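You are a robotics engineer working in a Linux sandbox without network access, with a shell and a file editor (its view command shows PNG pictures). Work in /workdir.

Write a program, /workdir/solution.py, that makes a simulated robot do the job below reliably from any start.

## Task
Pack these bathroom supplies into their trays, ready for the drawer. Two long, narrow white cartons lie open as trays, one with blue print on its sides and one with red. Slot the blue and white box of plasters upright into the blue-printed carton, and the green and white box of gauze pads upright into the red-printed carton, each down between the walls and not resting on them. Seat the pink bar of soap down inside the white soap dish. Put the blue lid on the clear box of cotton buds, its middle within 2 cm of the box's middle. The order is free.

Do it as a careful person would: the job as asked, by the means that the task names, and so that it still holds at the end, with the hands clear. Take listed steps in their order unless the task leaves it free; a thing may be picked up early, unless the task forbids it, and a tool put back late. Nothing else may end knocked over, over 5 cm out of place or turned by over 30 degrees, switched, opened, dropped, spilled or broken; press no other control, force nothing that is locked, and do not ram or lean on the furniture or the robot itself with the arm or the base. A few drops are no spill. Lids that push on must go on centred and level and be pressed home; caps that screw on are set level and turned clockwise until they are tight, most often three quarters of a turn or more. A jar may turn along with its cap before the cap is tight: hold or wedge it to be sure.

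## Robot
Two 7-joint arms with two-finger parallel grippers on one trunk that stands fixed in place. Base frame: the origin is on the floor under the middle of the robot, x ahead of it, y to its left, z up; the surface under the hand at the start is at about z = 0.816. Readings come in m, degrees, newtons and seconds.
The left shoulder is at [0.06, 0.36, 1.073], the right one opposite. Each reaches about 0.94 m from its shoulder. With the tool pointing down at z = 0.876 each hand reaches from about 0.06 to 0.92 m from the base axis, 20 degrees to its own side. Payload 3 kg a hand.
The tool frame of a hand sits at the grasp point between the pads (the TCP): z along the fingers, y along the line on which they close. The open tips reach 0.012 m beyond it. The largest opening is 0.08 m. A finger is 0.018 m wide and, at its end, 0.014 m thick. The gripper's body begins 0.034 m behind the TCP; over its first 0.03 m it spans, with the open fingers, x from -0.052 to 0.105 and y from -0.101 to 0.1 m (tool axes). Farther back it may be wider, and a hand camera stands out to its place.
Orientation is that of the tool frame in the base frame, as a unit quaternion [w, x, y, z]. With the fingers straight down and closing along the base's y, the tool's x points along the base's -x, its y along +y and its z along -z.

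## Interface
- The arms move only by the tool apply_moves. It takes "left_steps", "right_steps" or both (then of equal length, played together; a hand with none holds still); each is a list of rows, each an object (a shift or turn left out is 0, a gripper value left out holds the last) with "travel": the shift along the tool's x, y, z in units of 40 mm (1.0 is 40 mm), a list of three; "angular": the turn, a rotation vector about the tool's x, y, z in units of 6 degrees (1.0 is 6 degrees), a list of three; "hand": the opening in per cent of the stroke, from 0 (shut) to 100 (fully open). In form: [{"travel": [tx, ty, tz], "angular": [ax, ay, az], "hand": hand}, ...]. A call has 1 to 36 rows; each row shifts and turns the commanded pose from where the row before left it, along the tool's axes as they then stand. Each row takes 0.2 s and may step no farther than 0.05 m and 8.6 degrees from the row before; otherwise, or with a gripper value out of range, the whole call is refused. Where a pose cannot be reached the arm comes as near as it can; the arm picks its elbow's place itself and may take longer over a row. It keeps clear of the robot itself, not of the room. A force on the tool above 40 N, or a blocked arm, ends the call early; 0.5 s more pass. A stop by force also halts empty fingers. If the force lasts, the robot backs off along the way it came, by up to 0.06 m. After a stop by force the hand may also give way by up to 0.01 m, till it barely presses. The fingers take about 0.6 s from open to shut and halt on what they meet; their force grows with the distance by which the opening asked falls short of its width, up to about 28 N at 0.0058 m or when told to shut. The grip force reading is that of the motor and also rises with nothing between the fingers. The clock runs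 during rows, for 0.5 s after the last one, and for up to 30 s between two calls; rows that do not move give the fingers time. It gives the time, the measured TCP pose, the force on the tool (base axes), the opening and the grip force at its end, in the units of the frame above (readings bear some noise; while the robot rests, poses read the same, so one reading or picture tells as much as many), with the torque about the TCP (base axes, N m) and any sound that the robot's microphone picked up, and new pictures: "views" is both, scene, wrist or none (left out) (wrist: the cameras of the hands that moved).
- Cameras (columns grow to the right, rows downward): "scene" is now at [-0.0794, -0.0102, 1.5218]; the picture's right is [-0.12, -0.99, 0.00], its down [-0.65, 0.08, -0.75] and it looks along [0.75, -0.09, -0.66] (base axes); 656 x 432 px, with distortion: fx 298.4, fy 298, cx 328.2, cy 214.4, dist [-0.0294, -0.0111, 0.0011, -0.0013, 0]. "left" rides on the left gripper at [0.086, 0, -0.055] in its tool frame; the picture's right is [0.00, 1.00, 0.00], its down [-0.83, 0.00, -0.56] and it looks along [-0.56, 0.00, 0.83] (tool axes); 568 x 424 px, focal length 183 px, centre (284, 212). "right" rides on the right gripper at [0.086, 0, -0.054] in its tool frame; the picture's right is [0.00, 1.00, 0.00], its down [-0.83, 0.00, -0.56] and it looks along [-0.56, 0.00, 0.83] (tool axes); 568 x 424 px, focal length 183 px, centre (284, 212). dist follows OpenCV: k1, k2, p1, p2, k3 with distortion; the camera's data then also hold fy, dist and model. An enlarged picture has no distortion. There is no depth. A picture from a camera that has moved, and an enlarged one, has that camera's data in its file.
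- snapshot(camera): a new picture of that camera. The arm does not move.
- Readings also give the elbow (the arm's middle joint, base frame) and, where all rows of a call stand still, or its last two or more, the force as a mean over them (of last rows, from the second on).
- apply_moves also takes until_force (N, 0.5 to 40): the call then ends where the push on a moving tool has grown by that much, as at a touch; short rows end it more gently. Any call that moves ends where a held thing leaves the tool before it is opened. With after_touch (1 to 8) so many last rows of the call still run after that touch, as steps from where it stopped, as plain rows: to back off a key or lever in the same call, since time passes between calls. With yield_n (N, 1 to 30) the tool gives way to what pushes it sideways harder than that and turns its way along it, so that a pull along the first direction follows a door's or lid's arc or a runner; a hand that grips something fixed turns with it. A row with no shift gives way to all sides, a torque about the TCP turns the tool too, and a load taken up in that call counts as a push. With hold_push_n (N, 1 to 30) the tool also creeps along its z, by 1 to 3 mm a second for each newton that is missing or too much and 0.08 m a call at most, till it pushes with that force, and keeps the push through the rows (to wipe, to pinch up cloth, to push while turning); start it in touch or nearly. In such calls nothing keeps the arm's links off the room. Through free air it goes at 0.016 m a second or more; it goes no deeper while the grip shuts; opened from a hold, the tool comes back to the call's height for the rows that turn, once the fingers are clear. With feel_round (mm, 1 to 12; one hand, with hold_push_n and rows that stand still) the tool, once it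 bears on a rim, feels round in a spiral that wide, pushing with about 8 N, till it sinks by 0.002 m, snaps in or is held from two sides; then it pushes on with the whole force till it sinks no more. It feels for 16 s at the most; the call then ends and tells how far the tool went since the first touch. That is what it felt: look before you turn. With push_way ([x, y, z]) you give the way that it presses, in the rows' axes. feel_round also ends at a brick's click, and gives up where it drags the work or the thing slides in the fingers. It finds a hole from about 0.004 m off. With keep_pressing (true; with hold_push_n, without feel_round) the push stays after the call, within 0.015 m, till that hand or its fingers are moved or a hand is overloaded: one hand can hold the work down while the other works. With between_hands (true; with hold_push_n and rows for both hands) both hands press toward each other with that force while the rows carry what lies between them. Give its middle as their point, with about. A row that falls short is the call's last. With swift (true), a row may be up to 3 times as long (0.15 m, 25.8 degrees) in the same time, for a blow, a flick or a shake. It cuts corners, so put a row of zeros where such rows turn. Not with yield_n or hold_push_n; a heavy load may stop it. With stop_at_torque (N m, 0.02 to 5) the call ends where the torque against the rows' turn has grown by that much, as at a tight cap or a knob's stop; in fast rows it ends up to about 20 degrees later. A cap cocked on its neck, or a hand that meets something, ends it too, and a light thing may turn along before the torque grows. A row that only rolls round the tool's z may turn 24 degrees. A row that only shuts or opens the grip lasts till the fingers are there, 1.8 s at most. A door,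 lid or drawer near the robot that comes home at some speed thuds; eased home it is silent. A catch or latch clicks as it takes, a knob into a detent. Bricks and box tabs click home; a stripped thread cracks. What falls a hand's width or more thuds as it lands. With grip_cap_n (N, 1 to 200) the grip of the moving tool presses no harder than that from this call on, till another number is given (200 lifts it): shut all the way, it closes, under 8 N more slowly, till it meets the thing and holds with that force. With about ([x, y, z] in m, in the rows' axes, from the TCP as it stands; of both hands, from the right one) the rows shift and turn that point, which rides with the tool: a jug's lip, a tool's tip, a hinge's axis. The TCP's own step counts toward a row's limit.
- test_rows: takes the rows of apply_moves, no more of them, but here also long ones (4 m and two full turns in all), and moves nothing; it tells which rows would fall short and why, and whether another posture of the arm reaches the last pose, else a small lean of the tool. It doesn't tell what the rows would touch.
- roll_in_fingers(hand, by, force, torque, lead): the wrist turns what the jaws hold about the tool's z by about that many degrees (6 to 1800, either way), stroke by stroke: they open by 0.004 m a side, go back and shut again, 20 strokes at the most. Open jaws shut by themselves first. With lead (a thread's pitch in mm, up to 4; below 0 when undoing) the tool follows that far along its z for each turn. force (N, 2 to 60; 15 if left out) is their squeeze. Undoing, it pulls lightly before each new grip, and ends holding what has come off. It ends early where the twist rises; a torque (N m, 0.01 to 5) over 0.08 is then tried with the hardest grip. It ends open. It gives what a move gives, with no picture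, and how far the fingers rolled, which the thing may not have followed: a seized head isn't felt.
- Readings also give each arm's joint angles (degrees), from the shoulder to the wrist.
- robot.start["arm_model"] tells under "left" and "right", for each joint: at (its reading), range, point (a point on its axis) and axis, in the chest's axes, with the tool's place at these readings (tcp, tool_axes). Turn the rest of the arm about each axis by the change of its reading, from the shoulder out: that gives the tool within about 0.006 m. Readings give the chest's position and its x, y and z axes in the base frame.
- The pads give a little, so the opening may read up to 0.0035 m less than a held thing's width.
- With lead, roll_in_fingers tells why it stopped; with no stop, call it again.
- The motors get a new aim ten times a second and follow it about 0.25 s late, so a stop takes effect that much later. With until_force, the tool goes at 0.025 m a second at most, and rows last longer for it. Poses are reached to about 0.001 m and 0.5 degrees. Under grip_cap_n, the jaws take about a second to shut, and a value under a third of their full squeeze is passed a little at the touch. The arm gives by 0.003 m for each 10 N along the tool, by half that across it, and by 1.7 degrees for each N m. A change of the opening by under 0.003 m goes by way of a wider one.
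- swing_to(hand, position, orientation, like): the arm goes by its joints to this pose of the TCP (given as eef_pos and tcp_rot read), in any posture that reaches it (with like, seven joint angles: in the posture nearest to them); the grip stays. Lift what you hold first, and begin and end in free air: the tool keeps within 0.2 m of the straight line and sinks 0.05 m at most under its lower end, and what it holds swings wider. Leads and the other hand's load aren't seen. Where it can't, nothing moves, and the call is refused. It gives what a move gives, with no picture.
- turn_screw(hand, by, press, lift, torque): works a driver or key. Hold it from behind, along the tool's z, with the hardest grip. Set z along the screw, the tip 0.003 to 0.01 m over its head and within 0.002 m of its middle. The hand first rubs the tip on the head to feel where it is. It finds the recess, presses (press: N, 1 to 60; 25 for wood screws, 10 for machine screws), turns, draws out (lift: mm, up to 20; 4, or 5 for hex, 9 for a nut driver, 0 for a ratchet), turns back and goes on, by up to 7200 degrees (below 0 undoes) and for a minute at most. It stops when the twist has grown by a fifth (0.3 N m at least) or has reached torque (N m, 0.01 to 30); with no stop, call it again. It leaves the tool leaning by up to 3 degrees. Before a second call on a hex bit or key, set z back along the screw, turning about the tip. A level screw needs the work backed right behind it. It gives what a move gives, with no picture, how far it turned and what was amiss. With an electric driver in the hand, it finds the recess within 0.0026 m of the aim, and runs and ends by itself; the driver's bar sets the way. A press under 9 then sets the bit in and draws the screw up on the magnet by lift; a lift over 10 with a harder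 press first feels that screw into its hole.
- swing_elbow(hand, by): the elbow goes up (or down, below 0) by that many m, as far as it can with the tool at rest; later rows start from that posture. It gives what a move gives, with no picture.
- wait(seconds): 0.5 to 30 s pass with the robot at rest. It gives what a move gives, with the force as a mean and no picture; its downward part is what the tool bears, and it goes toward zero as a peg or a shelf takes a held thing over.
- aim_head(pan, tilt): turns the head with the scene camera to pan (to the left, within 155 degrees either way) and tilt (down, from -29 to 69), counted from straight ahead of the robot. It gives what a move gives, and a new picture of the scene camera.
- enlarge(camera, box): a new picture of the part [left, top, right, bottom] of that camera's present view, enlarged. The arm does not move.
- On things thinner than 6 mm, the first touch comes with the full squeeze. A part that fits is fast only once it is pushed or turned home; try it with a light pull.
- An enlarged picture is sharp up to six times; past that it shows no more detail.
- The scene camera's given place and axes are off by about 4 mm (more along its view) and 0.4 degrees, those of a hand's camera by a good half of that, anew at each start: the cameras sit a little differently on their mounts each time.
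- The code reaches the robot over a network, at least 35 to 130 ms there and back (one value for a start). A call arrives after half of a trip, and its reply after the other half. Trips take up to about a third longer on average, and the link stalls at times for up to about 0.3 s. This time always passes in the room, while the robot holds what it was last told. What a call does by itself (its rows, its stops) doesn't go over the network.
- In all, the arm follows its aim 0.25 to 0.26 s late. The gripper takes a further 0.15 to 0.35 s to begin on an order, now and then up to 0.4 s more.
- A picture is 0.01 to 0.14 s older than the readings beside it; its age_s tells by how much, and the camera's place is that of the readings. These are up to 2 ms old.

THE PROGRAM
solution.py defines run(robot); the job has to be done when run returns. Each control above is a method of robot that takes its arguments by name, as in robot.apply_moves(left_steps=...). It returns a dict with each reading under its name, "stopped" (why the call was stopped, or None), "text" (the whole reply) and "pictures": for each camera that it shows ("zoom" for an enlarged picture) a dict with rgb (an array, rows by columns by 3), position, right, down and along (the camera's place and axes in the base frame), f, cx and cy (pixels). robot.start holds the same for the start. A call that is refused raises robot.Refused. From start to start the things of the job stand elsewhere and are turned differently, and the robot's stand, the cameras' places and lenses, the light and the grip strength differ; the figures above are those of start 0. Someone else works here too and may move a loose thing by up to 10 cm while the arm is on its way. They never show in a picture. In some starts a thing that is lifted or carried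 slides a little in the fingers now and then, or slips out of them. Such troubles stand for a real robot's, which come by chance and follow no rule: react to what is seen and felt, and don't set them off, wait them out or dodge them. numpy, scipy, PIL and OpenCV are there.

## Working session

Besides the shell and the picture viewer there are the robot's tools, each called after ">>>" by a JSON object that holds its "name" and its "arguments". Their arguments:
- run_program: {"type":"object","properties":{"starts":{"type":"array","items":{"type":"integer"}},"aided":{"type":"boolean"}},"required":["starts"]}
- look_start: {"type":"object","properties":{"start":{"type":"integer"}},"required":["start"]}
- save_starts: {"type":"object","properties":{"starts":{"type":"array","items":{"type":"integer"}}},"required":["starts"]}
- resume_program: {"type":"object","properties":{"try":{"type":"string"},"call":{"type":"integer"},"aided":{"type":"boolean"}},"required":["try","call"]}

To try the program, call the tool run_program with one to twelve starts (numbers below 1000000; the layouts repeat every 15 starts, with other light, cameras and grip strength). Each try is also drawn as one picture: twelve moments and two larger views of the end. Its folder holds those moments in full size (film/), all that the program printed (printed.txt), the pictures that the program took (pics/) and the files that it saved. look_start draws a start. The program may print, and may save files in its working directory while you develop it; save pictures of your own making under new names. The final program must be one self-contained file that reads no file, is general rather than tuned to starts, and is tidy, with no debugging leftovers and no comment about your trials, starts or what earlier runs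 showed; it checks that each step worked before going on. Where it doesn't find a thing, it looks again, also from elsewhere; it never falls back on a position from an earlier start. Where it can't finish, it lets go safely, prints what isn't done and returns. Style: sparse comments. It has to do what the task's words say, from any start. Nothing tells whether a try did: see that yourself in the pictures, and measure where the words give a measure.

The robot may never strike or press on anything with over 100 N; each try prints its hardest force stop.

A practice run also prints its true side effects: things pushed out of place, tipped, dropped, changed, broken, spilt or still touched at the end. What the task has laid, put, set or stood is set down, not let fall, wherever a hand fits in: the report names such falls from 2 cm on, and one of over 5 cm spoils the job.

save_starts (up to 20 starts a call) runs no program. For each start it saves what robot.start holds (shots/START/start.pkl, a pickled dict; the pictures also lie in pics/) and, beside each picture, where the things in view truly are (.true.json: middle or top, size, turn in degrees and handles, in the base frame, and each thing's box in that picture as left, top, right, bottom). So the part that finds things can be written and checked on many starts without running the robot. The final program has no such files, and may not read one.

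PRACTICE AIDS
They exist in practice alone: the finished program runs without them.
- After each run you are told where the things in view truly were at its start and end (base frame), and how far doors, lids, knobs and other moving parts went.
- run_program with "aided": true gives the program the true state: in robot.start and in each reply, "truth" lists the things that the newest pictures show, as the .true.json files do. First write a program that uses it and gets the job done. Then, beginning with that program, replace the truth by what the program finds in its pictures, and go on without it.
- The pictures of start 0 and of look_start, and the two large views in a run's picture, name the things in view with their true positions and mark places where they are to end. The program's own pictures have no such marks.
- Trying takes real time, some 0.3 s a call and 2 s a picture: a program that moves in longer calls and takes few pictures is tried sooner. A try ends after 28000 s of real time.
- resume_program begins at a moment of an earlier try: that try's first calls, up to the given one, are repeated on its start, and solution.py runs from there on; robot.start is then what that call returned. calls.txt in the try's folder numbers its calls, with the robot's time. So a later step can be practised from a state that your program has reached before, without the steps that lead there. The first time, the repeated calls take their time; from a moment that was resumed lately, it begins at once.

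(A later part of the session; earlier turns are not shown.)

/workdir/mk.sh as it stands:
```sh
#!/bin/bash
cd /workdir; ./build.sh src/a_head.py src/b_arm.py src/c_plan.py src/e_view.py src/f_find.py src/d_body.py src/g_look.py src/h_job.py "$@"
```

```bash
cd /workdir && cat src/f_find.py src/d_body.py
```

```text
# ---------------------------------------------------------------- finding things

# A mark is a run of edge points with outward normals. Just inside it (by `inner` at most) the picture's
# log colour should exceed that just outside (by `outer` at most) along the direction `colour`.
Mark = namedtuple("Mark", "points normals inner outer colour")
Fit = namedtuple("Fit", "pose score share")
LIGHT = np.ones(3) / 3
PINK, BLUE = np.array([1, -1, 0.0]), np.array([-1, 0, 1.0])


def spaced(polygon, count, axis):
    """Even points round a convex polygon, with outward normals square to the axis."""
    sides = np.roll(polygon, -1, 0) - polygon
    lengths = np.linalg.norm(sides, axis=1)
    at = (np.arange(count) + 0.5) / count * lengths.sum()
    k = np.searchsorted(np.cumsum(lengths), at)
    points = polygon[k] + sides[k] * (1 - (np.cumsum(lengths)[k] - at) / lengths[k])[:, None]
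    normals = np.cross(sides[k], axis(points))
    normals *= np.sign(np.sum(normals * (points - polygon.mean(0)), 1, keepdims=True))
    return points, normals / np.linalg.norm(normals, axis=1, keepdims=True)


def rim(length, width, radius, z, count):
    angle = (np.arange(24) + 0.5) * np.pi / 12
    out = np.c_[np.cos(angle), np.sin(angle)]
    ring = np.sign(out) * [length / 2 - radius, width / 2 - radius] + radius * out
    return spaced(np.c_[ring, np.full(len(ring), z)], count, lambda points: UP)


def edge(a, b, normal, count):
    return np.linspace(a, b, count), np.tile(normal, (count, 1))


def stripes(at, half_length, half_width, z, count):
    """Both edges of bars that run along x."""
    edges = [edge((-half_length, y + side * half_width, z), (half_length, y + side * half_width, z), (0, side, 0), count)
             for y in at for side in (-1, 1)]
    return [np.concatenate(part) for part in zip(*edges)]


def soap_shape():
    around, over = np.meshgrid(np.linspace(0, 2 * np.pi, 64, endpoint=False), np.linspace(-1.5, 1.5, 21))
    unit = np.stack([np.cos(around) * np.cos(over), np.sin(around) * np.cos(over), np.sin(over)], -1).reshape(-1, 3)
    return unit / np.linalg.norm(unit, 3.5, axis=1, keepdims=True) * SIZE["soap"] / 2


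CARTON_MARKS = [Mark(*rim(0.174, 0.0315, 0.004, 0.019, 80), 0.004, 0.004, -3 * LIGHT)]
MARKS = {
    "lid": [], "soap": [], "blue carton": CARTON_MARKS, "red carton": CARTON_MARKS,
    "bud box": [Mark(*stripes((np.arange(8) - 3.5) * 0.0064, 0.03, 0.0013, -0.0065, 4), 0.0013, 0.002, 8 * LIGHT)],
    "dish": [Mark(*rim(0.124, 0.089, 0.025, 0.0115, 64), 0.0012, 0.003, 8 * LIGHT),
             Mark(rim(0.119, 0.084, 0.0225, 0.0115, 48)[0], -rim(0.119, 0.084, 0.0225, 0.0115, 48)[1], 0.0012, 0.003, 12 * LIGHT)]}
# Convex shapes whose outline stands out by its colour.
SHAPES = {"lid": (corners(-SIZE["lid"] / 2, SIZE["lid"] / 2), 7 * BLUE), "soap": (soap_shape(), 4 * PINK),
          "bud box": (corners((-0.0432, -0.0305, -0.013), (0.0432, 0.0305, 0.013)), -25 * LIGHT)}

# A box is known by patches of its print. A patch lies square to one axis, at a level along it; its area
# and its dark bars are ranges along the other two axes, in mm. `ink` is the mix of log colours it shows in.
Patch = namedtuple("Patch", "axis level area ink weight bars")
BLUE_INK, GREEN_INK = np.array([-0.5, -1.5, 1.8]), np.array([-1, 2.4, -1.6])
SIDE_PRINT = [Patch(0, 35, (-10, 10, -20, 52), -LIGHT, 0.6, [(-9.5, 8, 29.5, 50.5, 0.25)]),
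              Patch(0, -35, (-10, 10, -20, 52), -LIGHT, 0.6, [(-8, 9.5, 20.5, 50, 0.22), (-2, 9.5, 12.5, 20, 0.18)])]
FACE = (-49, 49, -32, 32)
BAND = [(-54, -6, -37, 37, 1.4), (-37.3, -6, -28, 9.7, -1.2), (-48.7, -43.5, -30, -0.5, -1)]
PRINT = {
    "plasters": [Patch(2, 52.5, (-31, 31, -7.5, 11), BLUE_INK, 2, [(-21, 20.5, -4, 2.3, 0.7), (-16, 15.5, 4.7, 9.2, 0.55)]),
                 Patch(2, 52.5, (-26, 26, -11.5, -6), BLUE_INK, 1, [(-32, 32, -14, -9.4, 1.4)]), *SIDE_PRINT],
    "gauze": [Patch(2, 52.5, (-31, 31, -7.5, 11), GREEN_INK, 2,
                    [(-27, 1.5, -3.7, 2.2, 0.3), (4.7, 26.5, -3.7, 2.2, 0.3), (-17, 16.7, 4.8, 9.2, 0.33)]),
              Patch(2, 52.5, (-26, 26, -11.5, -6), GREEN_INK, 1, [(-32, 32, -14, -9.4, 1.4)]), *SIDE_PRINT],
    "face-up plasters": [Patch(2, 13, FACE, BLUE_INK, 1, [*BAND, (12.5, 21, -29, 29, 0.8), (-31, -16, -13.5, -4, 1)])],
    "toppled gauze": [Patch(2, 13, FACE, GREEN_INK, 1, [*BAND, (7.5, 25, 0, 28, 0.2), (-27, -14.5, -19, -4, 0.6)])],
    "face-down plasters": [Patch(2, 13, FACE, -LIGHT, 1, [(42, 48.5, -22, 24, 0.7), (27.5, 38, -25, 29, 0.25),
                                                         (18.5, 23.5, -20, 29, 0.2), (-43, -24.5, -16.5, 17, 0.6)])]}


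def centre_of_looks(name):
    return SIZE[name] / 2 * UP * (name in PRINT)


def probes(name, pose, view, gap):
    """Pairs of points inside and outside the thing's edges, in its own axes, and their colours."""
    marks = MARKS[name]
    if name in SHAPES:
        shape, colour = SHAPES[name]
        eye = compose(inverse(pose), view.pose).p
        hull = cv2.convexHull(view.project(place(pose, shape)).astype(np.float32), returnPoints=False)[:, 0]
        marks = marks + [Mark(*spaced(shape[hull], 64, lambda points: points - eye), gap, gap, colour)]
    return [np.concatenate(part) for part in zip(*[
        (m.points - m.normals * min(gap, m.inner), m.points + m.normals * min(gap, m.outer),
         np.tile(m.colour, (len(m.points), 1))) for m in marks])]


def log_colour(view, point, sigma):
    """The picture in log colour, blurred by a length at the given point; nan where it is hidden."""
    pixels = sigma * view.f / max((point - view.pose.p) @ view.pose.R[:, 2], 0.03)
    image = np.log(blur(view.rgb.astype(np.float32), max(pixels, 0.6)) + 6)
    image[view.seen == 0] = np.nan
    return image


def saturate(x):
    return x / np.sqrt(1 + x * x)


def nudged(pose, steps, pivot=np.zeros(3)):
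    """Shifts and turns in the thing's own axes."""
    R = turn(steps[..., 3:])
    return compose(pose, Pose(steps[..., :3] + pivot - rotate(R, pivot), R))


def edge_rater(name, pose, view, gap):
    """Gives the share of a thing's edges in sight, and a function that rates poses by their contrast."""
    inside, outside, colours = probes(name, pose, view, gap)
    image = log_colour(view, pose.p, min(gap / 2, 0.0008))
    seen = np.isfinite(view.sample(image, place(pose, np.array([inside, outside])))).all((0, 2))

    def rate(poses):
        contrast = view.sample(image, place(poses, inside)) - view.sample(image, place(poses, outside))
        response = saturate(np.einsum("kpc,pc->kp", contrast[:, seen], colours[seen]))
        return np.nan_to_num(response, nan=0.4).sum(1) / max(seen.sum(), 8)

    return [(seen.mean(), 1, rate)]


def printed(patch, cell, soft):
    """A grid of points on a patch, and how dark the print makes each."""
    area, bars = np.array(patch.area) / 1000, np.array(patch.bars)
    spots = grid(area[::2], area[1::2] + 1e-5, 0, cell)[..., :2]
    rise, fall = (np.tanh((spots[..., None, :] - bars[:, ends] / 1000) / soft) for ends in ([0, 2], [1, 3]))
    return np.insert(spots, patch.axis, patch.level / 1000, -1), np.prod((rise - fall) / 2, -1) @ bars[:, 4]


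def agreement(view, layer, points, ink, poses):
    """Correlation of the picture with the ink, but for shading that changes with height."""
    dark = view.sample(layer, place(poses, points))
    valid = np.isfinite(dark)
    dark = np.where(valid, dark, (np.nansum(dark, 1) / np.maximum(valid.sum(1), 1))[:, None])
    shading = np.vander(30 * points[:, 2], 4)
    a, b = (x - x @ np.linalg.pinv(shading, 1e-6).T @ shading.T for x in (dark, ink))
    return a @ b / np.sqrt((np.sum(a * a, 1) + 0.1 * b @ b) * (b @ b) + 1e-6)


def print_rater(name, pose, view, gap, before):
    """The same for each patch of a box's print that faces the camera, or for its looks in an earlier view."""
    sights = [(view, pose)] + ([before] if before else [])
    eye, soft, raters = compose(inverse(sights[-1][1]), sights[-1][0].pose).p, 0.0005 + gap / 3, []
    for patch in PRINT[name]:
        points, ink = printed(patch, np.sqrt(np.prod(np.diff(patch.area)[::2]) / 400) / 1000, 1.3 * soft)
        points, ink, middle = points.reshape(-1, 3), ink.ravel(), points.mean((0, 1))
        facing = np.sign(patch.level) * (eye - middle)[patch.axis] / np.linalg.norm(eye - middle)
        if facing < 0.25:
            continue
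        layers = [log_colour(v, p.p + p.R @ middle, soft * np.sqrt(facing)) @ np.float32(patch.ink) for v, p in sights]
        darks = [v.sample(layer, place(p, points)[None])[0] for (v, p), layer in zip(sights, layers)]
        seen = np.isfinite(darks[-1])
        if seen.mean() > 0.2:
            rate = partial(agreement, view, layers[0], points[seen], (darks[-1] if before else ink)[seen])
            raters.append((seen.mean(), facing * patch.weight, rate))
    return raters


def rater(name, pose, views, gap, before=None):
    parts = [part for view in views for part in (
        print_rater(name, pose, view, gap, before) if name in PRINT else edge_rater(name, pose, view, gap))]
    seen, whole = (1e-9 + sum(share ** k * weight for share, weight, _ in parts) for k in (1, 0))
    return seen / whole * bool(parts), lambda poses: sum(
        (share * weight / seen * rate(poses) for share, weight, rate in parts), np.zeros(len(poses.p)))


def refine(name, pose, views, freedom, rng, before=None):
    """Fits a thing to pictures, within the given shifts and turns of a first guess."""
    freedom, pivot = np.array(freedom, float), centre_of_looks(name)
    for gap, scale in ((0.003, 1), (0.0015, 0.3), (0.0007, 0.12)):
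        _, rate = rater(name, pose, views, gap, before)
        steps, _ = evolve(lambda s: -rate(nudged(pose, s, pivot)), -freedom * scale, freedom * scale, rng,
                          max(np.count_nonzero(freedom), 1) * (100 if scale == 1 else 35), 6)
        pose = nudged(pose, steps, pivot)
    share, rate = rater(name, pose, views, 0.0018, before)
    return Fit(pose, rate(nudged(pose, np.zeros((1, 6))))[0], share)


def sweep_print(name, view, middle, reach, count, cell=0.0015):
    """The likeliest level poses of a box within reach of a point, by the print on top."""
    patches = [patch for patch in PRINT[name] if patch.axis == 2]
    prints = [printed(patch, cell, 0.0014) for patch in patches]
    pad, inner = round(SIZE[name][0] / 2 / cell), round(reach / cell)
    span = (inner + pad + 0.01) * cell
    ground = grid(middle - span, middle + span, middle[2] + patches[0].level / 1000, cell)
    plan = view.sample(log_colour(view, middle, 0.001) @ np.float32(patches[0].ink), ground)
    plan = cv2.patchNaNs(plan - np.float32(np.median(np.r_[plan[np.isfinite(plan)], 0])), 0)
    grain, peaks = np.random.default_rng(0).normal(0, 0.06, plan.shape).astype(np.float32), []
    for yaw in np.arange(0, 360, 6.0):
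        turned = cv2.warpAffine(plan, cv2.getRotationMatrix2D((inner + pad,) * 2, -yaw, 1), plan.shape) + grain
        score, R = 0, about(2, yaw * DEG)
        for points, ink in prints:
            i, j = pad + np.round(points[0, 0, :2] / cell).astype(int)
            match = cv2.matchTemplate(turned[i:, j:], ink.astype(np.float32), cv2.TM_CCOEFF_NORMED)
            score = score + match[:2 * inner + 1, :2 * inner + 1]
        at = np.array(np.unravel_index(score.argmax(), score.shape))
        peaks.append((score.max(), Pose(middle + R[:, :2] @ (at - inner) * cell, R)))
    found = []
    for _, pose in sorted(peaks, key=lambda peak: -peak[0]):
        if all(np.linalg.norm(pose.p - other.p) > 0.015 for other in found):
            found.append(pose)
    return found[:count]


def sweep(name, view, middle, reach, count, cell=0.002):
    """The likeliest level poses of a thing within reach of a point, at that point's height."""
    pad = int(np.hypot(*SIZE[name][:2]) / 2 / cell) + 12
    level = middle[2] + probes(name, Pose(middle, np.eye(3)), view, 0.003)[0][:, 2].mean()
    ground = grid(middle - reach - pad * cell, middle + reach + pad * cell, level, cell)
    plan = view.sample(log_colour(view, middle, 0.0008), ground)
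    rows, columns = np.array(ground.shape[:2]) - 2 * pad
    yaws = np.arange(0, 180, 5) * DEG
    scores, layers = np.zeros((len(yaws), rows, columns), np.float32), {}
    for score, yaw in zip(scores, yaws):
        pose = Pose(middle, about(2, yaw))
        inside, outside, colours = probes(name, pose, view, 0.003)
        cells = [np.clip(np.round((view.hit(view.project(place(pose, points)), level) - middle)[:, :2] / cell), -pad, pad)
                 .astype(int) + pad for points in (inside, outside)]
        for (i, j), (k, m), colour in zip(*cells, colours):
            if tuple(colour) not in layers:
                layers[tuple(colour)] = plan @ colour.astype(np.float32)
            layer = layers[tuple(colour)]
            contrast = saturate(layer[i:i + rows, j:j + columns] - layer[k:k + rows, m:m + columns])
            score += cv2.patchNaNs(contrast, 0.1)
    best, found = scores.max(0), []
    for _ in range(count):
        i, j = np.unravel_index(best.argmax(), best.shape)
        found.append(Pose(np.r_[ground[i + pad, j + pad, :2], middle[2]], about(2, yaws[scores[:, i, j].argmax()])))
        cv2.circle(best, (int(j), int(i)), int(0.015 / cell), -1e3, -1)
    return found


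def level_freedom(shift, yaw):
    return shift, shift, 0, 0, 0, yaw * DEG


def search(name, view, middle, reach, rng, count=3):
    guesses = (sweep_print if name in PRINT else sweep)(name, view, middle, reach, count)
    fits = [refine(name, pose, [view], level_freedom(0.004, 5), rng) for pose in guesses]
    return sorted(fits, key=lambda fit: -fit.score * min(fit.share / 0.6, 1))


def fit_freely(name, poses, views, rng):
    """Fits a thing that may lie on something else, from where each of two views shows it as if level."""
    pivot = centre_of_looks(name)
    rays = [pose.p + pivot - view.pose.p for pose, view in zip(poses, views)]
    along = np.linalg.lstsq(np.c_[rays[0], -rays[1]], views[1].pose.p - views[0].pose.p, rcond=None)[0]
    fits = [refine(name, poses[0], views, (0.006, 0.006, 0.012, 10 * DEG, 10 * DEG, 3 * DEG), rng)]
    for pose in (Pose(poses[0].p + (np.clip(along[0], 0.8, 1) - 1) * rays[0], guess.R) for guess in poses):
        for wide in (1, 0.4):
            fits.append(refine(name, pose, views, wide * np.array([0.01, 0.01, 0.015, 40 * DEG, 40 * DEG, 15 * DEG]), rng))
            pose = fits[-1].pose
    return max(fits, key=lambda fit: fit.score)


def carton_name(pose, view):
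    """Which carton this is, by the colour of the print on its visible walls; None if it shows none."""
    image, hues = log_colour(view, pose.p, 0.0004), [np.zeros(1)]
    eye, half = compose(inverse(pose), view.pose).p, np.array([0.089, 0.02, 0.013])
    for along, out in ((0, 1), (1, 0)):
        if abs(eye[out]) - half[out] > 0.25 * eye[2]:
            wall = np.zeros((int(half[along] * 3400), 48, 3))
            wall[..., along] = np.linspace(-0.85, 0.85, len(wall))[:, None] * half[along]
            wall[..., out], wall[..., 2] = np.sign(eye[out]) * half[out], np.linspace(-half[2], half[2], 48)
            hue = view.sample(image, place(pose, wall)) @ BLUE
            hue = hue[np.isfinite(hue)]
            if len(hue):
                hues.append(hue - np.median(hue))
    red, blue = np.abs(np.percentile(np.concatenate(hues), [0.5, 99.5]))
    return "blue carton" if blue > 0.1 + 2 * red else "red carton" if red > 0.18 + 2 * blue else None
# ---------------------------------------------------------------- controls

class Body:
    """The robot's controls, with the latest readings."""

    def __init__(self, robot):
        self.robot, self.state = robot, dict(robot.start)
        self.arms = {hand: Arm(hand, robot.start) for hand in HANDS}
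        self.lenses = {camera: View(picture) for camera, picture in robot.start["pictures"].items()}
        self.mounts = {hand: compose(inverse(self.pose(hand)), self.lenses[hand].pose) for hand in HANDS}
        self.fixes = {camera: np.zeros(6) for camera in self.lenses}

    def call(self, control, **arguments):
        try:
            reply = getattr(self.robot, control)(**arguments)
        except self.robot.Refused as refusal:
            raise Setback(f"{control} was refused: {refusal}") from refusal
        self.state.update(reply)
        return reply

    def pose(self, hand):
        w, x, y, z = self.state[hand + "_tcp_rot"]
        return Pose(np.array(self.state[hand + "_eef_pos"]), Rotation.from_quat([x, y, z, w]).as_matrix())

    def way(self, hand, near_yaw=np.pi):
        return pose_way(self.pose(hand), near_yaw)

    def joints(self, hand):
        return np.radians(self.state[hand + "_joint angles"])

    def width(self, hand):
        return self.state[hand + "_grip_width"]

    def track(self, hand, ways, pace):
        points = [self.way(hand, ways[0][3])]
        for way in ways:
            gap = way - points[-1]
            count = int(np.ceil(max(np.linalg.norm(gap[:3]) / pace, np.linalg.norm(gap[3:]) / (7 * DEG), 1)))
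            points += list(points[-1] + np.outer(np.arange(1, count + 1) / count, gap))
        return points[1:]

    def rows(self, hand, points):
        poses = way_pose(np.array([self.way(hand, points[0][3]), *points]))
        steps = compose(inverse(Pose(poses.p[:-1], poses.R[:-1])), Pose(poses.p[1:], poses.R[1:]))
        return [{"travel": (p / 0.04).tolist(), "angular": (w / (6 * DEG)).tolist()}
                for p, w in zip(steps.p, turn_vector(steps.R))]

    def play(self, paths, pace=0.035, **options):
        """Moves hands through their way points; tells why the move stopped, if it did."""
        tracks = {hand: self.track(hand, ways, pace) for hand, ways in paths.items()}
        count = max(map(len, tracks.values())) + 2
        for first in range(0, count, 36):
            steps = {hand + "_steps": self.rows(hand, (points + points[-1:] * count)[first:min(first + 36, count)])
                     for hand, points in tracks.items()}
            stopped = self.call("apply_moves", **steps, **options)["stopped"]
            if stopped:
                return stopped
        return None

    def confirm(self, hand, way, stopped):
        miss = compose(inverse(way_pose(way)), self.pose(hand))
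        if stopped or np.linalg.norm(miss.p) > 0.008 or np.linalg.norm(turn_vector(miss.R)) > 3 * DEG:
            raise Setback(f"the {hand} hand did not arrive ({stopped or 'out of reach'})")

    def go(self, hand, *ways, **options):
        self.confirm(hand, ways[-1], self.play({hand: ways}, **options))

    def go_both(self, paths):
        stopped = self.play(paths)
        for hand, ways in paths.items():
            self.confirm(hand, ways[-1], stopped)

    def press(self, hand, ways, force, pace):
        """Moves gently through way points; true if it met something."""
        stopped = self.play({hand: ways}, pace, until_force=force)
        if stopped and "left the tool" in stopped:
            raise Setback("it slipped from the fingers")
        return bool(stopped)

    def feel(self, hand, way, force, pace=0.004):
        return self.press(hand, [way], force, pace)

    def swing(self, hand, way, q):
        pose = way_pose(way)
        reply = self.call("swing_to", hand=hand, position=pose.p.tolist(), like=np.degrees(q).tolist(),
                          orientation=np.roll(Rotation.from_matrix(pose.R).as_quat(), 1).tolist())
        self.confirm(hand, way, reply["stopped"])

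    def grip(self, hand, width, force=20):
        rows = [{"hand": float(np.clip(100 * width / STROKE, 0, 100))}, {}, {}, {}]
        self.call("apply_moves", **{hand + "_steps": rows}, grip_cap_n=force)

    def aim_head(self, pan, tilt):
        self.lenses["scene"] = View(self.call("aim_head", pan=pan, tilt=tilt)["pictures"]["scene"])

    def picture(self, camera, points=None):
        """A new picture; enlarged round the given points, if any."""
        if points is None:
            return self.call("snapshot", camera=camera)["pictures"][camera]
        lens = self.lenses[camera]
        if camera in HANDS:
            lens.pose = compose(self.pose(camera), self.mounts[camera])
        frame = np.array(lens.rgb.shape[1::-1])
        pixels = np.clip(lens.project(points), 0, frame)
        size = frame * max(np.max(np.ptp(pixels, axis=0) / frame), 1 / 6)
        corner = np.clip((pixels.min(0) + pixels.max(0) - size) / 2, 0, frame - size)
        box = [int(round(v)) for v in (*corner, *corner + size)]
        return self.call("enlarge", camera=camera, box=box)["pictures"]["zoom"]

    def view(self, camera, points=None):
        return View(self.picture(camera, points), self.fixes[camera])
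```

```bash
cd /workdir && cat src/g_look.py
```

```text
# ---------------------------------------------------------------- looking

# The least score at which a thing counts as seen.
SURE = {**dict.fromkeys(PRINT, 0.66), **dict.fromkeys(CARTONS, 0.52),
        "lid": 0.55, "soap": 0.48, "bud box": 0.6, "dish": 0.58}
TILES = ((0.42, 0.15), (0.42, -0.17), (0.42, -0.47), (0.77, 0.02), (0.77, -0.3))
# Hand poses for calibration: yaw, two leans, and where the spot on the counter lies in tool axes.
CALIBRATION = ((180, 0, 0, (0.086, 0, 0.28)), (180, 0, 0, (0.06, 0.09, 0.2)), (180, 0, -22, (0.03, 0, 0.2)),
               (260, 0, 0, (-0.01, 0, 0.18)), (270, 22, 0, (0.086, 0, 0.24)), (340, 0, 0, (0, 0, 0.2)))


def square(middle, half):
    return middle + corners((-half, -half, 0), (half, half, 0))


class Lookout:
    """Keeps track of the counter, the job's things and the clutter."""

    def __init__(self, body, rng):
        self.body, self.rng = body, rng
        self.table, self.wall, self.cloud = 0.816, None, None
        self.things, self.first_seen = {}, {}

    def rest(self, name):
        return self.table + SIZE[name][2] / 2

    def over_home(self, name, pose):
        home = self.things.get(HOME.get(name))
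        return home is not None and (np.abs(compose(inverse(home), pose).p[:2]) < LEEWAY[name]).all()

    def settled(self, name, pose):
        """The pose made level, at the height at which the thing would rest there."""
        height = self.table + SEATED[name] if self.over_home(name, pose) else self.rest(name)
        return Pose(np.r_[pose.p[:2], height], about(2, heading(pose.R)))

    def form(self, name):
        return next((form for form in forms(name) if form in self.things), None)

    def parking(self, hand):
        way = np.array([0.36, -0.58, self.table + 0.38, np.pi, 0, 0])
        way = mirrored(way) if hand == "left" else way
        return way, self.body.arms[hand].solve(way_pose(way[None]), np.zeros(1))[0][0]

    def park(self, *hands):
        for hand in hands:
            way, q = self.parking(hand)
            if np.abs(self.body.joints(hand) - q).max() > 25 * DEG or np.abs(self.body.way(hand) - way).max() > 0.03:
                self.body.swing(hand, way, q)

    def calibrate(self):
        body = self.body
        self.park(*HANDS)
        for x, y in ((0.44, 0.42), (0.42, 0.33), (0.48, 0.5)):
            spots = {hand: np.array([x, y * body.arms[hand].side, self.table]) for hand in HANDS}
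            pictures = {hand: [] for hand in HANDS}
            for *angles, at in CALIBRATION:
                way = np.r_[0, 0, 0, np.radians(angles)]
                way[:3] = spots["right"] - way_pose(way).R @ at
                body.go_both({"right": [way], "left": [mirrored(way)]})
                for hand in HANDS:
                    pictures[hand].append(body.picture(hand, square(spots[hand], 0.06)))
            body.go_both({hand: [self.parking(hand)[0]] for hand in HANDS})
            fixes, tables, counts = zip(*[calibrate(pictures[hand], spots[hand]) for hand in HANDS])
            if min(counts) >= 80 and np.ptp(tables) < 0.003:
                body.fixes.update(zip(HANDS, fixes))
                self.table = np.average(tables, weights=counts)
                return
        print("The hand cameras could not be calibrated; going on without.")

    def look(self, hand, points=None, fingers=True):
        """A hand's view, blind to the gripper itself."""
        hulls = hand_hulls(self.body.width(hand))[:None if fingers else 1]
        return self.body.view(hand, points).without(place(self.body.pose(hand), hull) for hull in hulls)

    def masked(self, view, name):
        """The view without the taller things that may cover this one."""
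        covers = () if name in PRINT else BOXES + ("soap",) * (name == "dish")
        return view.without(outline(n, self.things[n], 0.003) for n in covers if n in self.things)

    def survey(self):
        self.park(*HANDS)
        self.body.aim_head(-12, 47)
        return [self.body.view("scene", square(np.r_[tile, self.table + 0.02], 0.18)) for tile in TILES]

    def overlook(self, point, shift=(0, 0)):
        """Brings a hand high over a point, or as near as it gets with ease."""
        hand = "left" if point[1] > 0.04 and point[0] < 0.6 or point[1] > 0.15 else "right"
        arm = self.body.arms[hand]
        reach = point[:2] + [0.02 + shift[0], shift[1] * arm.side] - arm.shoulder[:2]
        far = np.linalg.norm(reach)
        x, y = arm.shoulder[:2] + reach * np.clip(far, 0.34, 0.64) / far
        self.park(OTHER[hand])
        self.body.go(hand, np.array([min(x, 0.66), y, self.table + HIGH, np.pi, 0, 0]))
        return hand

    def sightings(self, name, views, reach, leniency=0.15):
        """The likeliest forms and poses of a thing within reach of the views' middles."""
        found = []
        for form, view in itertools.product(forms(name), views):
            view = self.masked(view, form)
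            middle = view.hit(np.array(view.seen.shape[::-1]) / 2, self.rest(form))
            found += [(fit.score * min(fit.share / 0.6, 1), form, fit.pose)
                      for fit in search(form, view, middle, reach, self.rng)
                      if fit.share > 0.4 and fit.score > SURE[form] - leniency
                      and (form not in CARTONS or carton_name(fit.pose, view) == form)]
        return [item[1:] for item in sorted(found, key=lambda item: -item[0])[:3]]

    def look_round(self, name, point, leniency):
        point = np.r_[point[:2], self.table]
        return self.sightings(name, [self.look(self.overlook(point), square(point, 0.17))], 0.18, leniency)

    def guesses(self, name, tiles):
        """Where it was and round there, then what the head's camera shows, then what the hands' show all over."""
        form, near = self.form(name), (0.45, 0)
        if form:
            last = self.things.pop(form)
            near = last.p[:2]
            yield form, last
            yield from self.look_round(name, near, 0.35)
        yield from self.sightings(name, tiles or self.survey(), 0.22)
        spots = np.array(list(itertools.product((0.4, 0.72), (0.3, 0, -0.3, -0.6))))
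        for spot in spots[np.linalg.norm(spots - near, axis=1).argsort()]:
            yield from self.look_round(name, spot, 0.2)

    def inspect(self, name, guess, shift):
        """The thing's exact pose, if it is near the guess."""
        guess = self.settled(name, guess)
        points = outline(name, guess, 0.04)
        views = [self.masked(self.look(self.overlook(guess.p, shift), points), name)]
        fit = search(name, views[0], guess.p, 0.035, self.rng)[0]
        if name in STYLE and fit.score > SURE[name] - 0.35:
            views.append(self.masked(self.look(self.overlook(guess.p, shift + [0, 0.11]), points), name))
            free = fit_freely(name, [fit.pose, search(name, views[1], fit.pose.p, 0.025, self.rng)[0].pose], views, self.rng)
            fit = refine(name, self.settled(name, fit.pose), views, level_freedom(0.006, 3), self.rng)
            cradled = name == "soap" and self.over_home(name, fit.pose) and fit.score > SURE[name]
            if free.score > fit.score + 0.08 and not cradled:
                fit = free
        return fit.pose if fit.score > SURE[name] and fit.share > 0.35 else None

    def find(self, name, tiles=None):
        for count, (form, guess) in enumerate(self.guesses(name, tiles)):
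            pose = self.inspect(form, guess, self.rng.uniform(-0.03, 0.03, 2) * (count > 0))
            if pose is not None:
                self.things[form] = pose
                self.first_seen.setdefault(name, pose)
                return True
        return False

    def free_spot(self, name):
        """A clear place on the counter to stand a thing, near where it first stood."""
        first = self.first_seen[TOPPLED.get(name, name)]
        standing = TOPPLED.get(name, name)
        shifts = grid((0, -0.1), (0.061, 0.101), 0, 0.01).reshape(-1, 3)
        spots = Pose(np.r_[first.p[:2], self.rest(standing)] + shifts, about(2, heading(first.R)))
        room = self.clutter(name).clearance(thing_balls(standing, spots))
        wanted = 0.06 if name in TOPPLED else 0.025
        return Pose(spots.p[np.argmin(np.linalg.norm(shifts, axis=1) - 8 * np.minimum(room, wanted))], spots.R)

    def scan(self):
        """Maps the clutter and the wall behind it."""
        self.park("left")
        cloud = []
        for y in (0.0, -0.28):
            views = []
            for dx, dy in ((0, 0.05), (0.045, 0), (0, 0), (-0.045, 0), (0, -0.05)):
                self.body.go("right", np.array([0.64 + dx, y + dy, self.table + 0.314, np.pi, 0, 0]))
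                views.append(self.look("right"))
            cloud.append(stereo(views[2], [views[k] for k in (0, 4, 1, 3)]))
        cloud = np.concatenate(cloud)
        cloud = cloud[cKDTree(cloud).query_ball_point(cloud, 0.007, return_length=True) >= 8]
        x, y, height = (cloud - self.table * UP).T
        self.wall = np.percentile(x[(height > 0.06) & (np.abs(y + 0.15) < 0.5)], 90)
        keep = (height > 0.008) & (height < HIGH - 0.03) & (x < self.wall - 0.02)
        for name, pose in self.things.items():
            keep &= (np.abs(place(inverse(pose), cloud)) > SIZE[name] / 2 + 0.013).any(1)
        self.cloud = cloud[keep]

    def clutter(self, *skip):
        return clutter_field(self.cloud, [outline(n, pose) for n, pose in self.things.items() if n not in skip],
                             self.table)

    def rooms(self, name, hand):
        """Obstacles with everything, without the thing, without its home too, and the bulky ones."""
        other = self.body.arms[OTHER[hand]]
        balls = other.balls(other.frames(self.parking(other.hand)[1][None]))[0]
        columns = [arm.shoulder for arm in self.body.arms.values()]
        at_thing = self.clutter(name)
        return (self.clutter(), at_thing, self.clutter(name, HOME[name]) if name in HOME else at_thing,
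                bulk_field(balls, other.radii, columns, self.wall, self.table))
```

```bash
cd /workdir && cat src/h_job.py
```

```text
# ---------------------------------------------------------------- the job

ORDER = ("soap", "lid", "gauze", "plasters")
ATTEMPTS = 7
# Shifts along and across a seat, for one try after another at lowering a thing into it.
RETRIES = ((0, 0), (0.002, 0.002), (-0.002, -0.002), (0, 0.004), (0, -0.004))


class Errand:
    """Takes one thing to its goal along a plan."""

    def __init__(self, lookout, plan):
        self.lookout, self.body, self.rng, self.plan = lookout, lookout.body, lookout.rng, plan
        self.name, self.hand, self.style = plan.name, plan.hand, plan.style
        self.held = self.grip_view = None

    def way(self):
        return self.body.way(self.hand)

    def load(self):
        return compose(self.body.pose(self.hand), self.held)

    def holding(self):
        return self.held is not None and abs(self.body.width(self.hand) - SIZE[self.name][1]) < 0.006

    def sight(self, pose, margin):
        view = self.lookout.look(self.hand, outline(self.name, pose, margin), fingers=self.name not in BOXES)
        return self.lookout.masked(view, self.name)

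    def track(self):
        """Where the thing lies now; it must not have moved much."""
        things = self.lookout.things
        was = things[self.name]
        askew = tilt_of(was) > DEG
        freedom = np.add(level_freedom(0.008, 7), askew * np.array([0, 0, 0.003, 4 * DEG, 4 * DEG, 0]))
        fit = refine(self.name, was, [self.sight(was, 0.02)], freedom, self.rng)
        step = compose(inverse(self.plan.thing), fit.pose)
        if fit.score < SURE[self.name] - 0.22 or np.linalg.norm(step.p[:2]) > 0.007 or abs(heading(step.R)) > 6 * DEG:
            raise Setback("it is not where it was")
        if fit.score > SURE[self.name] - 0.1:
            things[self.name] = fit.pose
        return things[self.name]

    def pick(self):
        body, hand, plan = self.body, self.hand, self.plan
        entry, *path, grasp = plan.approach
        self.lookout.park(OTHER[hand])
        body.grip(hand, self.style.opening)
        body.swing(hand, entry, plan.q_entry)
        for pace in (0.035, 0.012):
            body.go(hand, *path, pace=pace)
            tool, held = plan.grasp(self.track(), plan.pick_genes[None])
            grasp = pose_way(tool, grasp[3])[0]
            path = [raised(grasp, self.style.low)]
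        if body.feel(hand, grasp, 5) and self.way()[2] > grasp[2] + 0.004:
            raise Setback("a finger met something on the way down")
        self.held = Pose(held.p[0], held.R[0])
        body.grip(hand, 0, self.style.squeeze)
        if not self.holding():
            raise Setback("the grip missed")
        thing = self.load()
        self.grip_view = self.sight(thing, 0.015), thing
        fit = refine(self.name, thing, self.grip_view[:1], (0.03, 0.001, 0, 0, 0, 0), self.rng)
        if fit.score > SURE[self.name] - 0.1 and np.linalg.norm(fit.pose.p - thing.p) > 0.01:
            raise Setback("the grip is off its mark")
        body.go(hand, raised(grasp, 0.012), pace=0.006)

    def check_hold(self):
        """Measures how the thing sits in the fingers, as it may have slid."""
        if not self.holding():
            raise Setback("it is no longer in the fingers")
        thing = self.load()
        views = [self.sight(thing, 0.02)]
        same, slid = (refine(self.name, thing, views, freedom, self.rng, self.grip_view) for freedom in
                      (np.zeros(6), (0.016, 0.0003, 0.02, 0.3 * DEG, 25 * DEG, 0.3 * DEG)))
        shift = np.linalg.norm(outline(self.name, slid.pose) - outline(self.name, thing), axis=1).max()
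        if slid.score > max(same.score + 0.05, 0.4) and shift > 0.002:
            self.held = compose(inverse(self.body.pose(self.hand)), slid.pose)
        elif max(same.score, slid.score) < 0.25:
            raise Setback("it has shifted in the fingers")

    def carry(self, watch=True):
        """Lifts the thing and brings it over its goal."""
        for part in (slice(2), slice(-1)):
            if watch:
                self.check_hold()
            path = self.plan.plan_carry(self.body.joints(self.hand), self.way(), self.held)
            self.body.go(self.hand, *path[part], pace=0.02)
            self.plan.carry_genes[-3:] = 0

    def aim(self):
        """The way point at which the thing, as it is now held, is at its goal."""
        self.check_hold()
        genes = np.r_[0, self.plan.carry_genes[1:]]
        return self.plan.seat(self.held, genes[None], self.way()[3])[0]

    def check_home(self):
        name = HOME[self.name]
        home = self.lookout.things[name]
        view = self.lookout.look(self.hand, outline(name, home, 0.025)).without([outline(self.name, self.load(), 0.003)])
        fit = refine(name, home, [view], level_freedom(0.003, 2), self.rng)
        if fit.share > 0.12 and fit.score < SURE[name] - 0.2:
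            raise Setback(f"the {name} is not where it was")

    def lower(self, seat):
        """Lowers the thing into its seat; true if it went all the way."""
        body, hand = self.body, self.hand
        if self.name == "lid":
            near, *hook = self.plan.plan_hook(body.joints(hand), body.way(hand, seat[3]), self.held, seat)
            body.go(hand, near, pace=0.005)
            met = body.press(hand, hook, 14, 0.002) or body.feel(hand, raised(hook[-1], -0.01), 5, 0.002)
            return met and self.way()[2] < seat[2] + 0.004
        body.go(hand, raised(seat, self.style.drop - 0.012), pace=0.005)
        met = body.feel(hand, raised(seat, -0.008 * (self.name in BOXES)), 3.5, 0.003)
        return (met or self.name == "soap") and self.way()[2] < seat[2] + 0.012

    def deliver(self):
        self.carry()
        if self.name in TOPPLED:
            self.body.go(self.hand, raised(self.aim(), self.style.drop), pace=0.01)
            return self.set_down()
        for shift in RETRIES[:2 if self.name == "lid" else None]:
            seat = self.aim()
            self.check_home()
            if self.lower(seat + np.r_[self.plan.goal.R[:, :2] @ shift, 0, 0, 0]):
                return self.release()
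            self.body.go(self.hand, raised(self.way(), 0.012), raised(seat, self.style.drop), pace=0.006)
        raise Setback("it would not go into its seat")

    def release(self):
        self.lookout.things[self.name] = self.load()
        self.held = None
        self.body.grip(self.hand, self.body.width(self.hand) + (0.01 if self.name == "soap" else 0.025))

    def set_down(self):
        """Lowers the thing till something bears it, and lets go."""
        fall = outline(self.name, self.load())[:, 2].min() - self.lookout.table
        self.body.feel(self.hand, raised(self.way(), -fall - 0.008), 3.5)
        self.release()

    def put_back(self):
        if np.linalg.norm((self.load().p - self.plan.thing.p)[:2]) > 0.015:
            self.plan.divert(self.lookout.free_spot(self.name))
            with noted(f"Putting back the {self.name}"):
                self.carry(watch=False)
        if self.holding():
            self.set_down()

    def withdraw(self):
        """Lets go safely and takes the hand out of the way."""
        body, hand = self.body, self.hand
        if self.holding():
            with noted(f"Setting down the {self.name}"):
                self.put_back()
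        if self.held is not None:
            self.release()
        if self.way()[2] < self.lookout.table + HIGH - 0.03:
            body.play({hand: [raised(self.way(), 0.055)]}, 0.01)
            self.plan.clutter = self.lookout.clutter()
            body.play({hand: self.plan.plan_leave(body.joints(hand), self.way(), body.width(hand))})
        body.grip(hand, STROKE)
        self.lookout.park(hand)


class Packer:
    """Works through the job, and takes up afresh whatever it doesn't see done."""

    def __init__(self, robot):
        self.body, self.rng = Body(robot), np.random.default_rng(0)
        self.lookout = Lookout(self.body, self.rng)
        self.things, self.done, self.unchecked = self.lookout.things, set(), set()
        self.attempts, self.grasps = Counter(), defaultdict(Counter)

    def prepare(self):
        self.lookout.calibrate()
        tiles = self.lookout.survey()
        for name in (*BOXES, *CARTONS, "bud box", "lid", "soap", "dish"):
            self.lookout.find(name, tiles)
        self.lookout.scan()

    def goal(self, name):
        if name in TOPPLED:
            return self.lookout.free_spot(name)
        home = self.things[HOME[name]]
        return Pose(np.r_[home.p[:2], self.lookout.table + SEATED[name]], home.R)

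    def plan(self, name):
        lookout, form = self.lookout, self.lookout.form(name)
        thing, goal, plans = self.things[form], self.goal(form), []
        effort = min((3 if form in BOXES + ("lid",) else 4) + self.attempts[name], 6)
        for hand, arm in self.body.arms.items():
            if all(np.linalg.norm((pose.p - arm.shoulder)[:2]) < 0.9 for pose in (thing, goal)):
                planner = Planner(arm, form, thing, goal, lookout.rooms(form, hand), lookout.table, self.rng)
                plans.append(planner.plan_job(lookout.parking(hand)[1], effort, self.grasps[form, hand]))
        return min((plan for plan in plans if np.isfinite(plan.cost)), key=lambda plan: plan.cost, default=None)

    def choose(self, names):
        """The plan for the first thing with room to spare, or else for the one with the most."""
        plans = []
        for name in names:
            if all(self.lookout.form(n) or self.lookout.find(n) for n in (name, HOME[name])):
                plans += filter(None, [self.plan(name)])
            else:
                self.attempts[name] += 3
            if plans and plans[-1].gap > 0.006:
                break
        return max(plans, key=lambda plan: plan.gap, default=None)

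    def verify(self, name):
        """Looks afresh whether a thing is packed."""
        lookout, home = self.lookout, HOME[name]
        self.done.discard(name)
        if not lookout.find(name) or name not in self.things:
            return
        thing = self.things[name]
        seated = abs(thing.p[2] - lookout.table - SEATED[name]) < 0.004 and tilt_of(thing) < 8 * DEG
        if name == "lid" and seated and lookout.over_home(name, thing):
            self.things[home] = lookout.settled(home, thing)
        elif not lookout.find(home):
            return
        if seated and lookout.over_home(name, thing):
            self.done.add(name)

    def pack(self, plan):
        name, errand = TOPPLED.get(plan.name, plan.name), Errand(self.lookout, plan)
        self.attempts[name] += 1
        self.grasps[plan.name, plan.hand][bool(plan.pick_genes[0] > 0)] += 1
        self.unchecked = set(self.done)
        try:
            with noted(f"The {plan.name}"):
                errand.pick()
                errand.deliver()
        finally:
            errand.withdraw()
        self.verify(name)

    def step(self):
        """Packs one thing or checks one again; false when nothing is left to do."""
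        names = [name for name in ORDER if name not in self.done and self.attempts[name] < ATTEMPTS]
        plan = self.choose(names)
        if plan:
            self.pack(plan)
        elif names:
            self.attempts.update(2 * names)
        elif self.unchecked:
            self.verify(self.unchecked.pop())
        else:
            return False
        return True

    def work(self):
        for _ in range(len(ORDER) * (ATTEMPTS + 3)):
            with noted("Looking or moving"):
                if not self.step():
                    return


def run(robot):
    packer = Packer(robot)
    for _ in range(3):
        with noted("Getting ready"):
            packer.prepare()
            packer.work()
            break
    with noted("Parking"):
        packer.lookout.park(*HANDS)
    for name in ORDER:
        print(f"{name} -> {HOME[name]}: {'done' if name in packer.done else 'NOT DONE'}")
```

```bash
cd /workdir && cat build.sh dev/spy.py dev/res.py dev/x4.py dev/sum.sh; ls dev runs
```

```text
#!/bin/bash
# usage: build.sh parts...
cd /workdir; for f in "$@"; do cat $f; echo; done | python3 -c "
import sys,re
s=sys.stdin.read(); s=re.sub(r'\n{4,}','\n\n\n',s).rstrip('\n')+'\n'; open('solution.py','w').write(s)"
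python3 -m py_compile solution.py && wc -l solution.py

# ---- dev only: logging
import pickle, time, inspect as _inspect, traceback
OUT = open('out.txt', 'w')
_print = print
def print(*a): _print(*a); _print('>>', *a, file=OUT, flush=True)
def say(*a): _print(*a, file=OUT, flush=True)
np.set_printoptions(precision=1, suppress=True, linewidth=200)
NAMES = {'box of plasters': 'plasters', 'box of gauze pads': 'gauze', 'cotton bud box lid': 'lid', 'bar of soap': 'soap', 'cotton bud box': 'bud box', 'soap dish': 'dish'}
LOG = []; TRUE = {}; OTHERS = {}; K = []; NCALL = [0]; PIC = [0]
def where():
    out, name = [], ''
    for f in _inspect.stack(0)[2:]:
        if f.function in ('inspect', 'survey', 'calibrate', 'scan', 'track', 'pick', 'check_hold', 'check_home', 'lower', 'withdraw', 'carry', 'look_round', 'guesses', 'release', 'put_back', 'locate'):
            L = f.frame.f_locals; return f.function + ' ' + str(L.get('name') or getattr(L.get('self'), 'name', ''))
    return ''
_call = Body.call
def call(self, control, **a):
    r = _call(self, control, **a); NCALL[0] += 1; tag = where().strip()
    for o in r.get('truth') or []:
        n = NAMES.get(o['name'])
        if o['name'] == 'toothpaste box' and 'centre' in o and K:
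            cs = [k for k in CARTONS if k in TRUE] if all(k in TRUE for k in CARTONS) else []
            if cs: n = min(cs, key=lambda k: np.linalg.norm(np.array(TRUE[k]['centre']) - o['centre']))
            elif all(k in K[0].things for k in CARTONS): n = min(CARTONS, key=lambda k: np.linalg.norm(K[0].things[k].p - o['centre']))
        if n == 'dish' and 'centre' not in o: o = dict(o, centre=[*o['top'][:2], 0.828])
        if n and 'centre' in o:
            if n in TRUE and np.linalg.norm(np.array(TRUE[n]['centre']) - o['centre']) > 0.0025 and not (ERR and TOPPLED.get(ERR[0].name, ERR[0].name) == n and ERR[0].held is not None):
                say('   MOVED', n, TRUE[n]['centre'], TRUE[n]['yaw'], '->', o['centre'], o['yaw'], o.get('tilt'), 'at', tag, self.state['time'])
            TRUE[n] = dict(o, seen=len(LOG))
    for cam, p in (r.get('pictures') or {}).items():
        cam = a.get('camera', cam)
        LOG.append(dict(tag=tag, cam=cam, pic=p, call=NCALL[0], fix=self.fixes[cam].copy(), true=dict(TRUE), things={n: tuple(p) for n, p in K[0].things.items()} if K else {},
                        state={k: v for k, v in self.state.items() if k not in ('pictures', 'text', 'arm_model', 'truth')}))
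    if r.get('stopped') and 'as much as was asked' not in r['stopped']: say('   STOP', tag, 'call', NCALL[0], r['stopped'][:110])
    return r
Body.call = call
def off(n, p):
    if n in TOPPLED and p is not None and TOPPLED[n] in TRUE:
        o = TRUE[TOPPLED[n]]; return f"err {(p.p - o['centre']) @ p.R * 1e3} {wrap(heading(p.R @ about(2, np.pi / 2)) - o['yaw'] * DEG, np.pi) / DEG:.1f} tilt {np.arccos(p.R[2, 0]) / DEG:.0f}/{o.get('tilt')}"
    if n not in TRUE or p is None: return ''
    o = TRUE[n]; R = about(2, o['yaw'] * DEG)
    return f"err {(p.p - o['centre']) @ R * 1e3} {wrap(heading(p.R) - o['yaw'] * DEG, np.pi) / DEG:.1f} tilt {tilt_of(p) / DEG:.0f}/{o.get('tilt')}" + ('' if o['seen'] == len(LOG) - 1 else ' (old)')
FITS = []; ERR = []
_refine = refine
def refine(*a):
    f = _refine(*a); FITS.append(f); return f
def spy(cls, method, after):
    old = getattr(cls, method)
    def new(self, *a, **k):
        del FITS[:]; t = time.process_time()
        try: r = old(self, *a, **k)
        except Setback as e:
            say(f'  {method} failed #{len(LOG) - 1} call {NCALL[0]}:', e, [f'{f.score:.2f}/{f.share:.2f}' for f in FITS[-3:]]); raise
        say(f'  {method} #{len(LOG) - 1} c{NCALL[0]}', after(self, r, *a, **k), ' '.join(f'{f.score:.2f}/{f.share:.2f}' for f in FITS[-2:])); del FITS[:]
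        return r
    setattr(cls, method, new)
spy(Lookout, 'inspect', lambda s, r, n, g, *a: f"{n} {'NONE' if r is None else (r.p * 1e3).round()} {off(n, r)} best {max(f.score for f in FITS):.2f} |")
spy(Lookout, 'calibrate', lambda s, r: f"table {s.table:.4f}")
spy(Lookout, 'scan', lambda s, r: f"wall {s.wall:.3f} {len(s.cloud)}")
spy(Errand, 'track', lambda s, r: off(s.name, r))
spy(Errand, 'pick', lambda s, r: f"w {s.body.width(s.hand)} t {s.body.state['time']}")
spy(Errand, 'check_hold', lambda s, r: off(s.name, compose(s.body.pose(s.hand), s.held)) + f" held {s.held.p * 1e3}")
spy(Errand, 'check_home', lambda s, r: '')
spy(Errand, 'lower', lambda s, r, seat: f"{r} miss {(s.way() - seat)[:3] * 1e3}")
spy(Packer, 'verify', lambda s, r, n: f"{n} {'DONE' if n in s.done else 'UNDONE'} t {s.body.state['time']}")
spy(Packer, 'plan', lambda s, r, n, *a: f"PLAN {r.name if r else n} " + ('NONE' if r is None else f"{r.hand} cost {r.cost:.1f} gap {r.gap * 1e3:.0f} grasp {r.pick_genes[[1, 2, 4]] / DEG} tilt {r.carry_genes[2:4] / DEG} creep {r.carry_genes[11:13] * 1e3}"))
_cal = calibrate
def calibrate(*a):
    r = _cal(*a); say('  cal', r[0] * 1e3, round(r[1], 4), r[2]); return r
_init, _einit = Packer.__init__, Errand.__init__
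def init(self, robot): _init(self, robot); K.append(self)
def einit(self, *a): _einit(self, *a); ERR[:] = [self]
Packer.__init__, Errand.__init__ = init, einit
_run = run
def run(robot):
    try: _run(robot)
    except Exception: say(traceback.format_exc()); raise
    finally:
        say('END t', K[0].body.state['time'], 'cpu %.0f' % time.process_time(), 'pics', len(LOG), 'calls', NCALL[0])
        pickle.dump(LOG, open('log.pkl', 'wb'))
        L = K[0].lookout; pickle.dump(dict(table=L.table, wall=L.wall, cloud=L.cloud, fixes=K[0].body.fixes, start={k: v for k, v in robot.start.items()}), open('room.pkl', 'wb'))

# ---- dev only: take up a logged try; set RUN (and CALL) before this part
def restore(robot):
    room = pickle.load(open(f'/workdir/runs/{RUN}/room.pkl', 'rb')); L = pickle.load(open(f'/workdir/runs/{RUN}/log.pkl', 'rb'))
    now = dict(robot.start); robot.start = room['start']
    P = Packer(robot); P.body.state.update(now); P.body.fixes.update(room['fixes'])
    P.lookout.table, P.lookout.wall, P.lookout.cloud = room['table'], room['wall'], room['cloud']
    e = [e for e in L if e['call'] <= CALL][-1]
    P.things.update({n: Pose(*p) for n, p in e['things'].items()}); TRUE.update(e['true'])
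    P.body.aim_head(-12, 47)
    return P
def _run(robot):
    main(restore(robot))
RUN, CALL, SIGN = '020_start1', 72, -1
def main(P):
    b, lo = P.body, P.lookout
    for name, spot in (('plasters', (0.5, 0.46)), ('gauze', (0.5, 0.30))):
        arm = b.arms['left']
        plan = Planner(arm, name, lo.rooms(name, 'left'), lo.table, P.rng).plan_job(lo.parking('left')[1], P.things[name], P.goal(name), 1)
        E = Errand(lo, plan); E.pick()
        w = b.way('left'); b.go('left', raised(w, 0.12))
        R = about(2, 90 * DEG) @ about(0, SIGN * 24 * DEG)
        t = pose_way(compose(Pose(np.r_[spot, lo.table + 0.056], R), inverse(E.held)), w[3])
        b.go('left', raised(t, 0.12), t, pace=0.02); b.grip('left', 0.08); b.go('left', raised(t, 0.12)); del P.things[name]; E.held = None
        for dx, dy in ((0, 0), (0.08, 0), (0, 0.1), (-0.06, -0.06)):
            b.go('left', np.array([spot[0] + 0.06 + dx, spot[1] + dy, lo.table + HIGH, np.pi, 0, 0]))
            b.view('left', square(np.r_[spot, lo.table], 0.14))
        print(name, TRUE[name])
        lo.park('left')
#!/bin/bash
# usage: sum.sh run-prefix
for d in $(ls -dv /workdir/runs/$1_*); do echo "== $(basename $d)"; grep -E "MOVED|STOP|failed|NONE|UNDONE|NOT DONE|END|False|Trace|Error|>> [A-Z]" $d/out.txt | grep -vE "at (release|lower|withdraw) (soap|lid)" | cut -c1-170; done
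dev:
base.py
cal.py
data.py
e1.py
e2.py
e3.py
e4.py
f1.py
f_find_v1.py
job1.py
kin.py
lay.py
p1.py
res.py
spy.py
st.py
sum.sh
t1.py
t10.py
t11.py
t12.py
t13.py
t14.py
t15.py
t16.py
t17.py
t18.py
t2.py
t3.py
t4.py
t5.py
t6.py
t7.py
t8.py
t9.py
v1.py
v2.py
v3.py
vis.py
vl.py
vlog.py
x1.py
x2.py
x3.py
x4.py

runs:
002_start0
003_start0
004_start0
005_start0
006_start0
007_start0
007_start10
007_start7
008_start0
009_start0
010_start0
011_start0
012_start0
013_start1
013_start2
013_start3
013_start4
013_start5
013_start6
013_start7
014_start10
014_start11
014_start12
014_start13
014_start14
014_start7
014_start8
014_start9
015_start0
015_start10
016_start0
017_start0
018_start0
019_start0
020_start0
020_start1
020_start2
020_start3
020_start4
020_start5
020_start6
020_start7
021_start3
022_start3
023_start3
024_start3
025_start1
026_start1
```

```bash
cd /workdir && ./mk.sh dev/spy.py
```

```text
1591 solution.py
```

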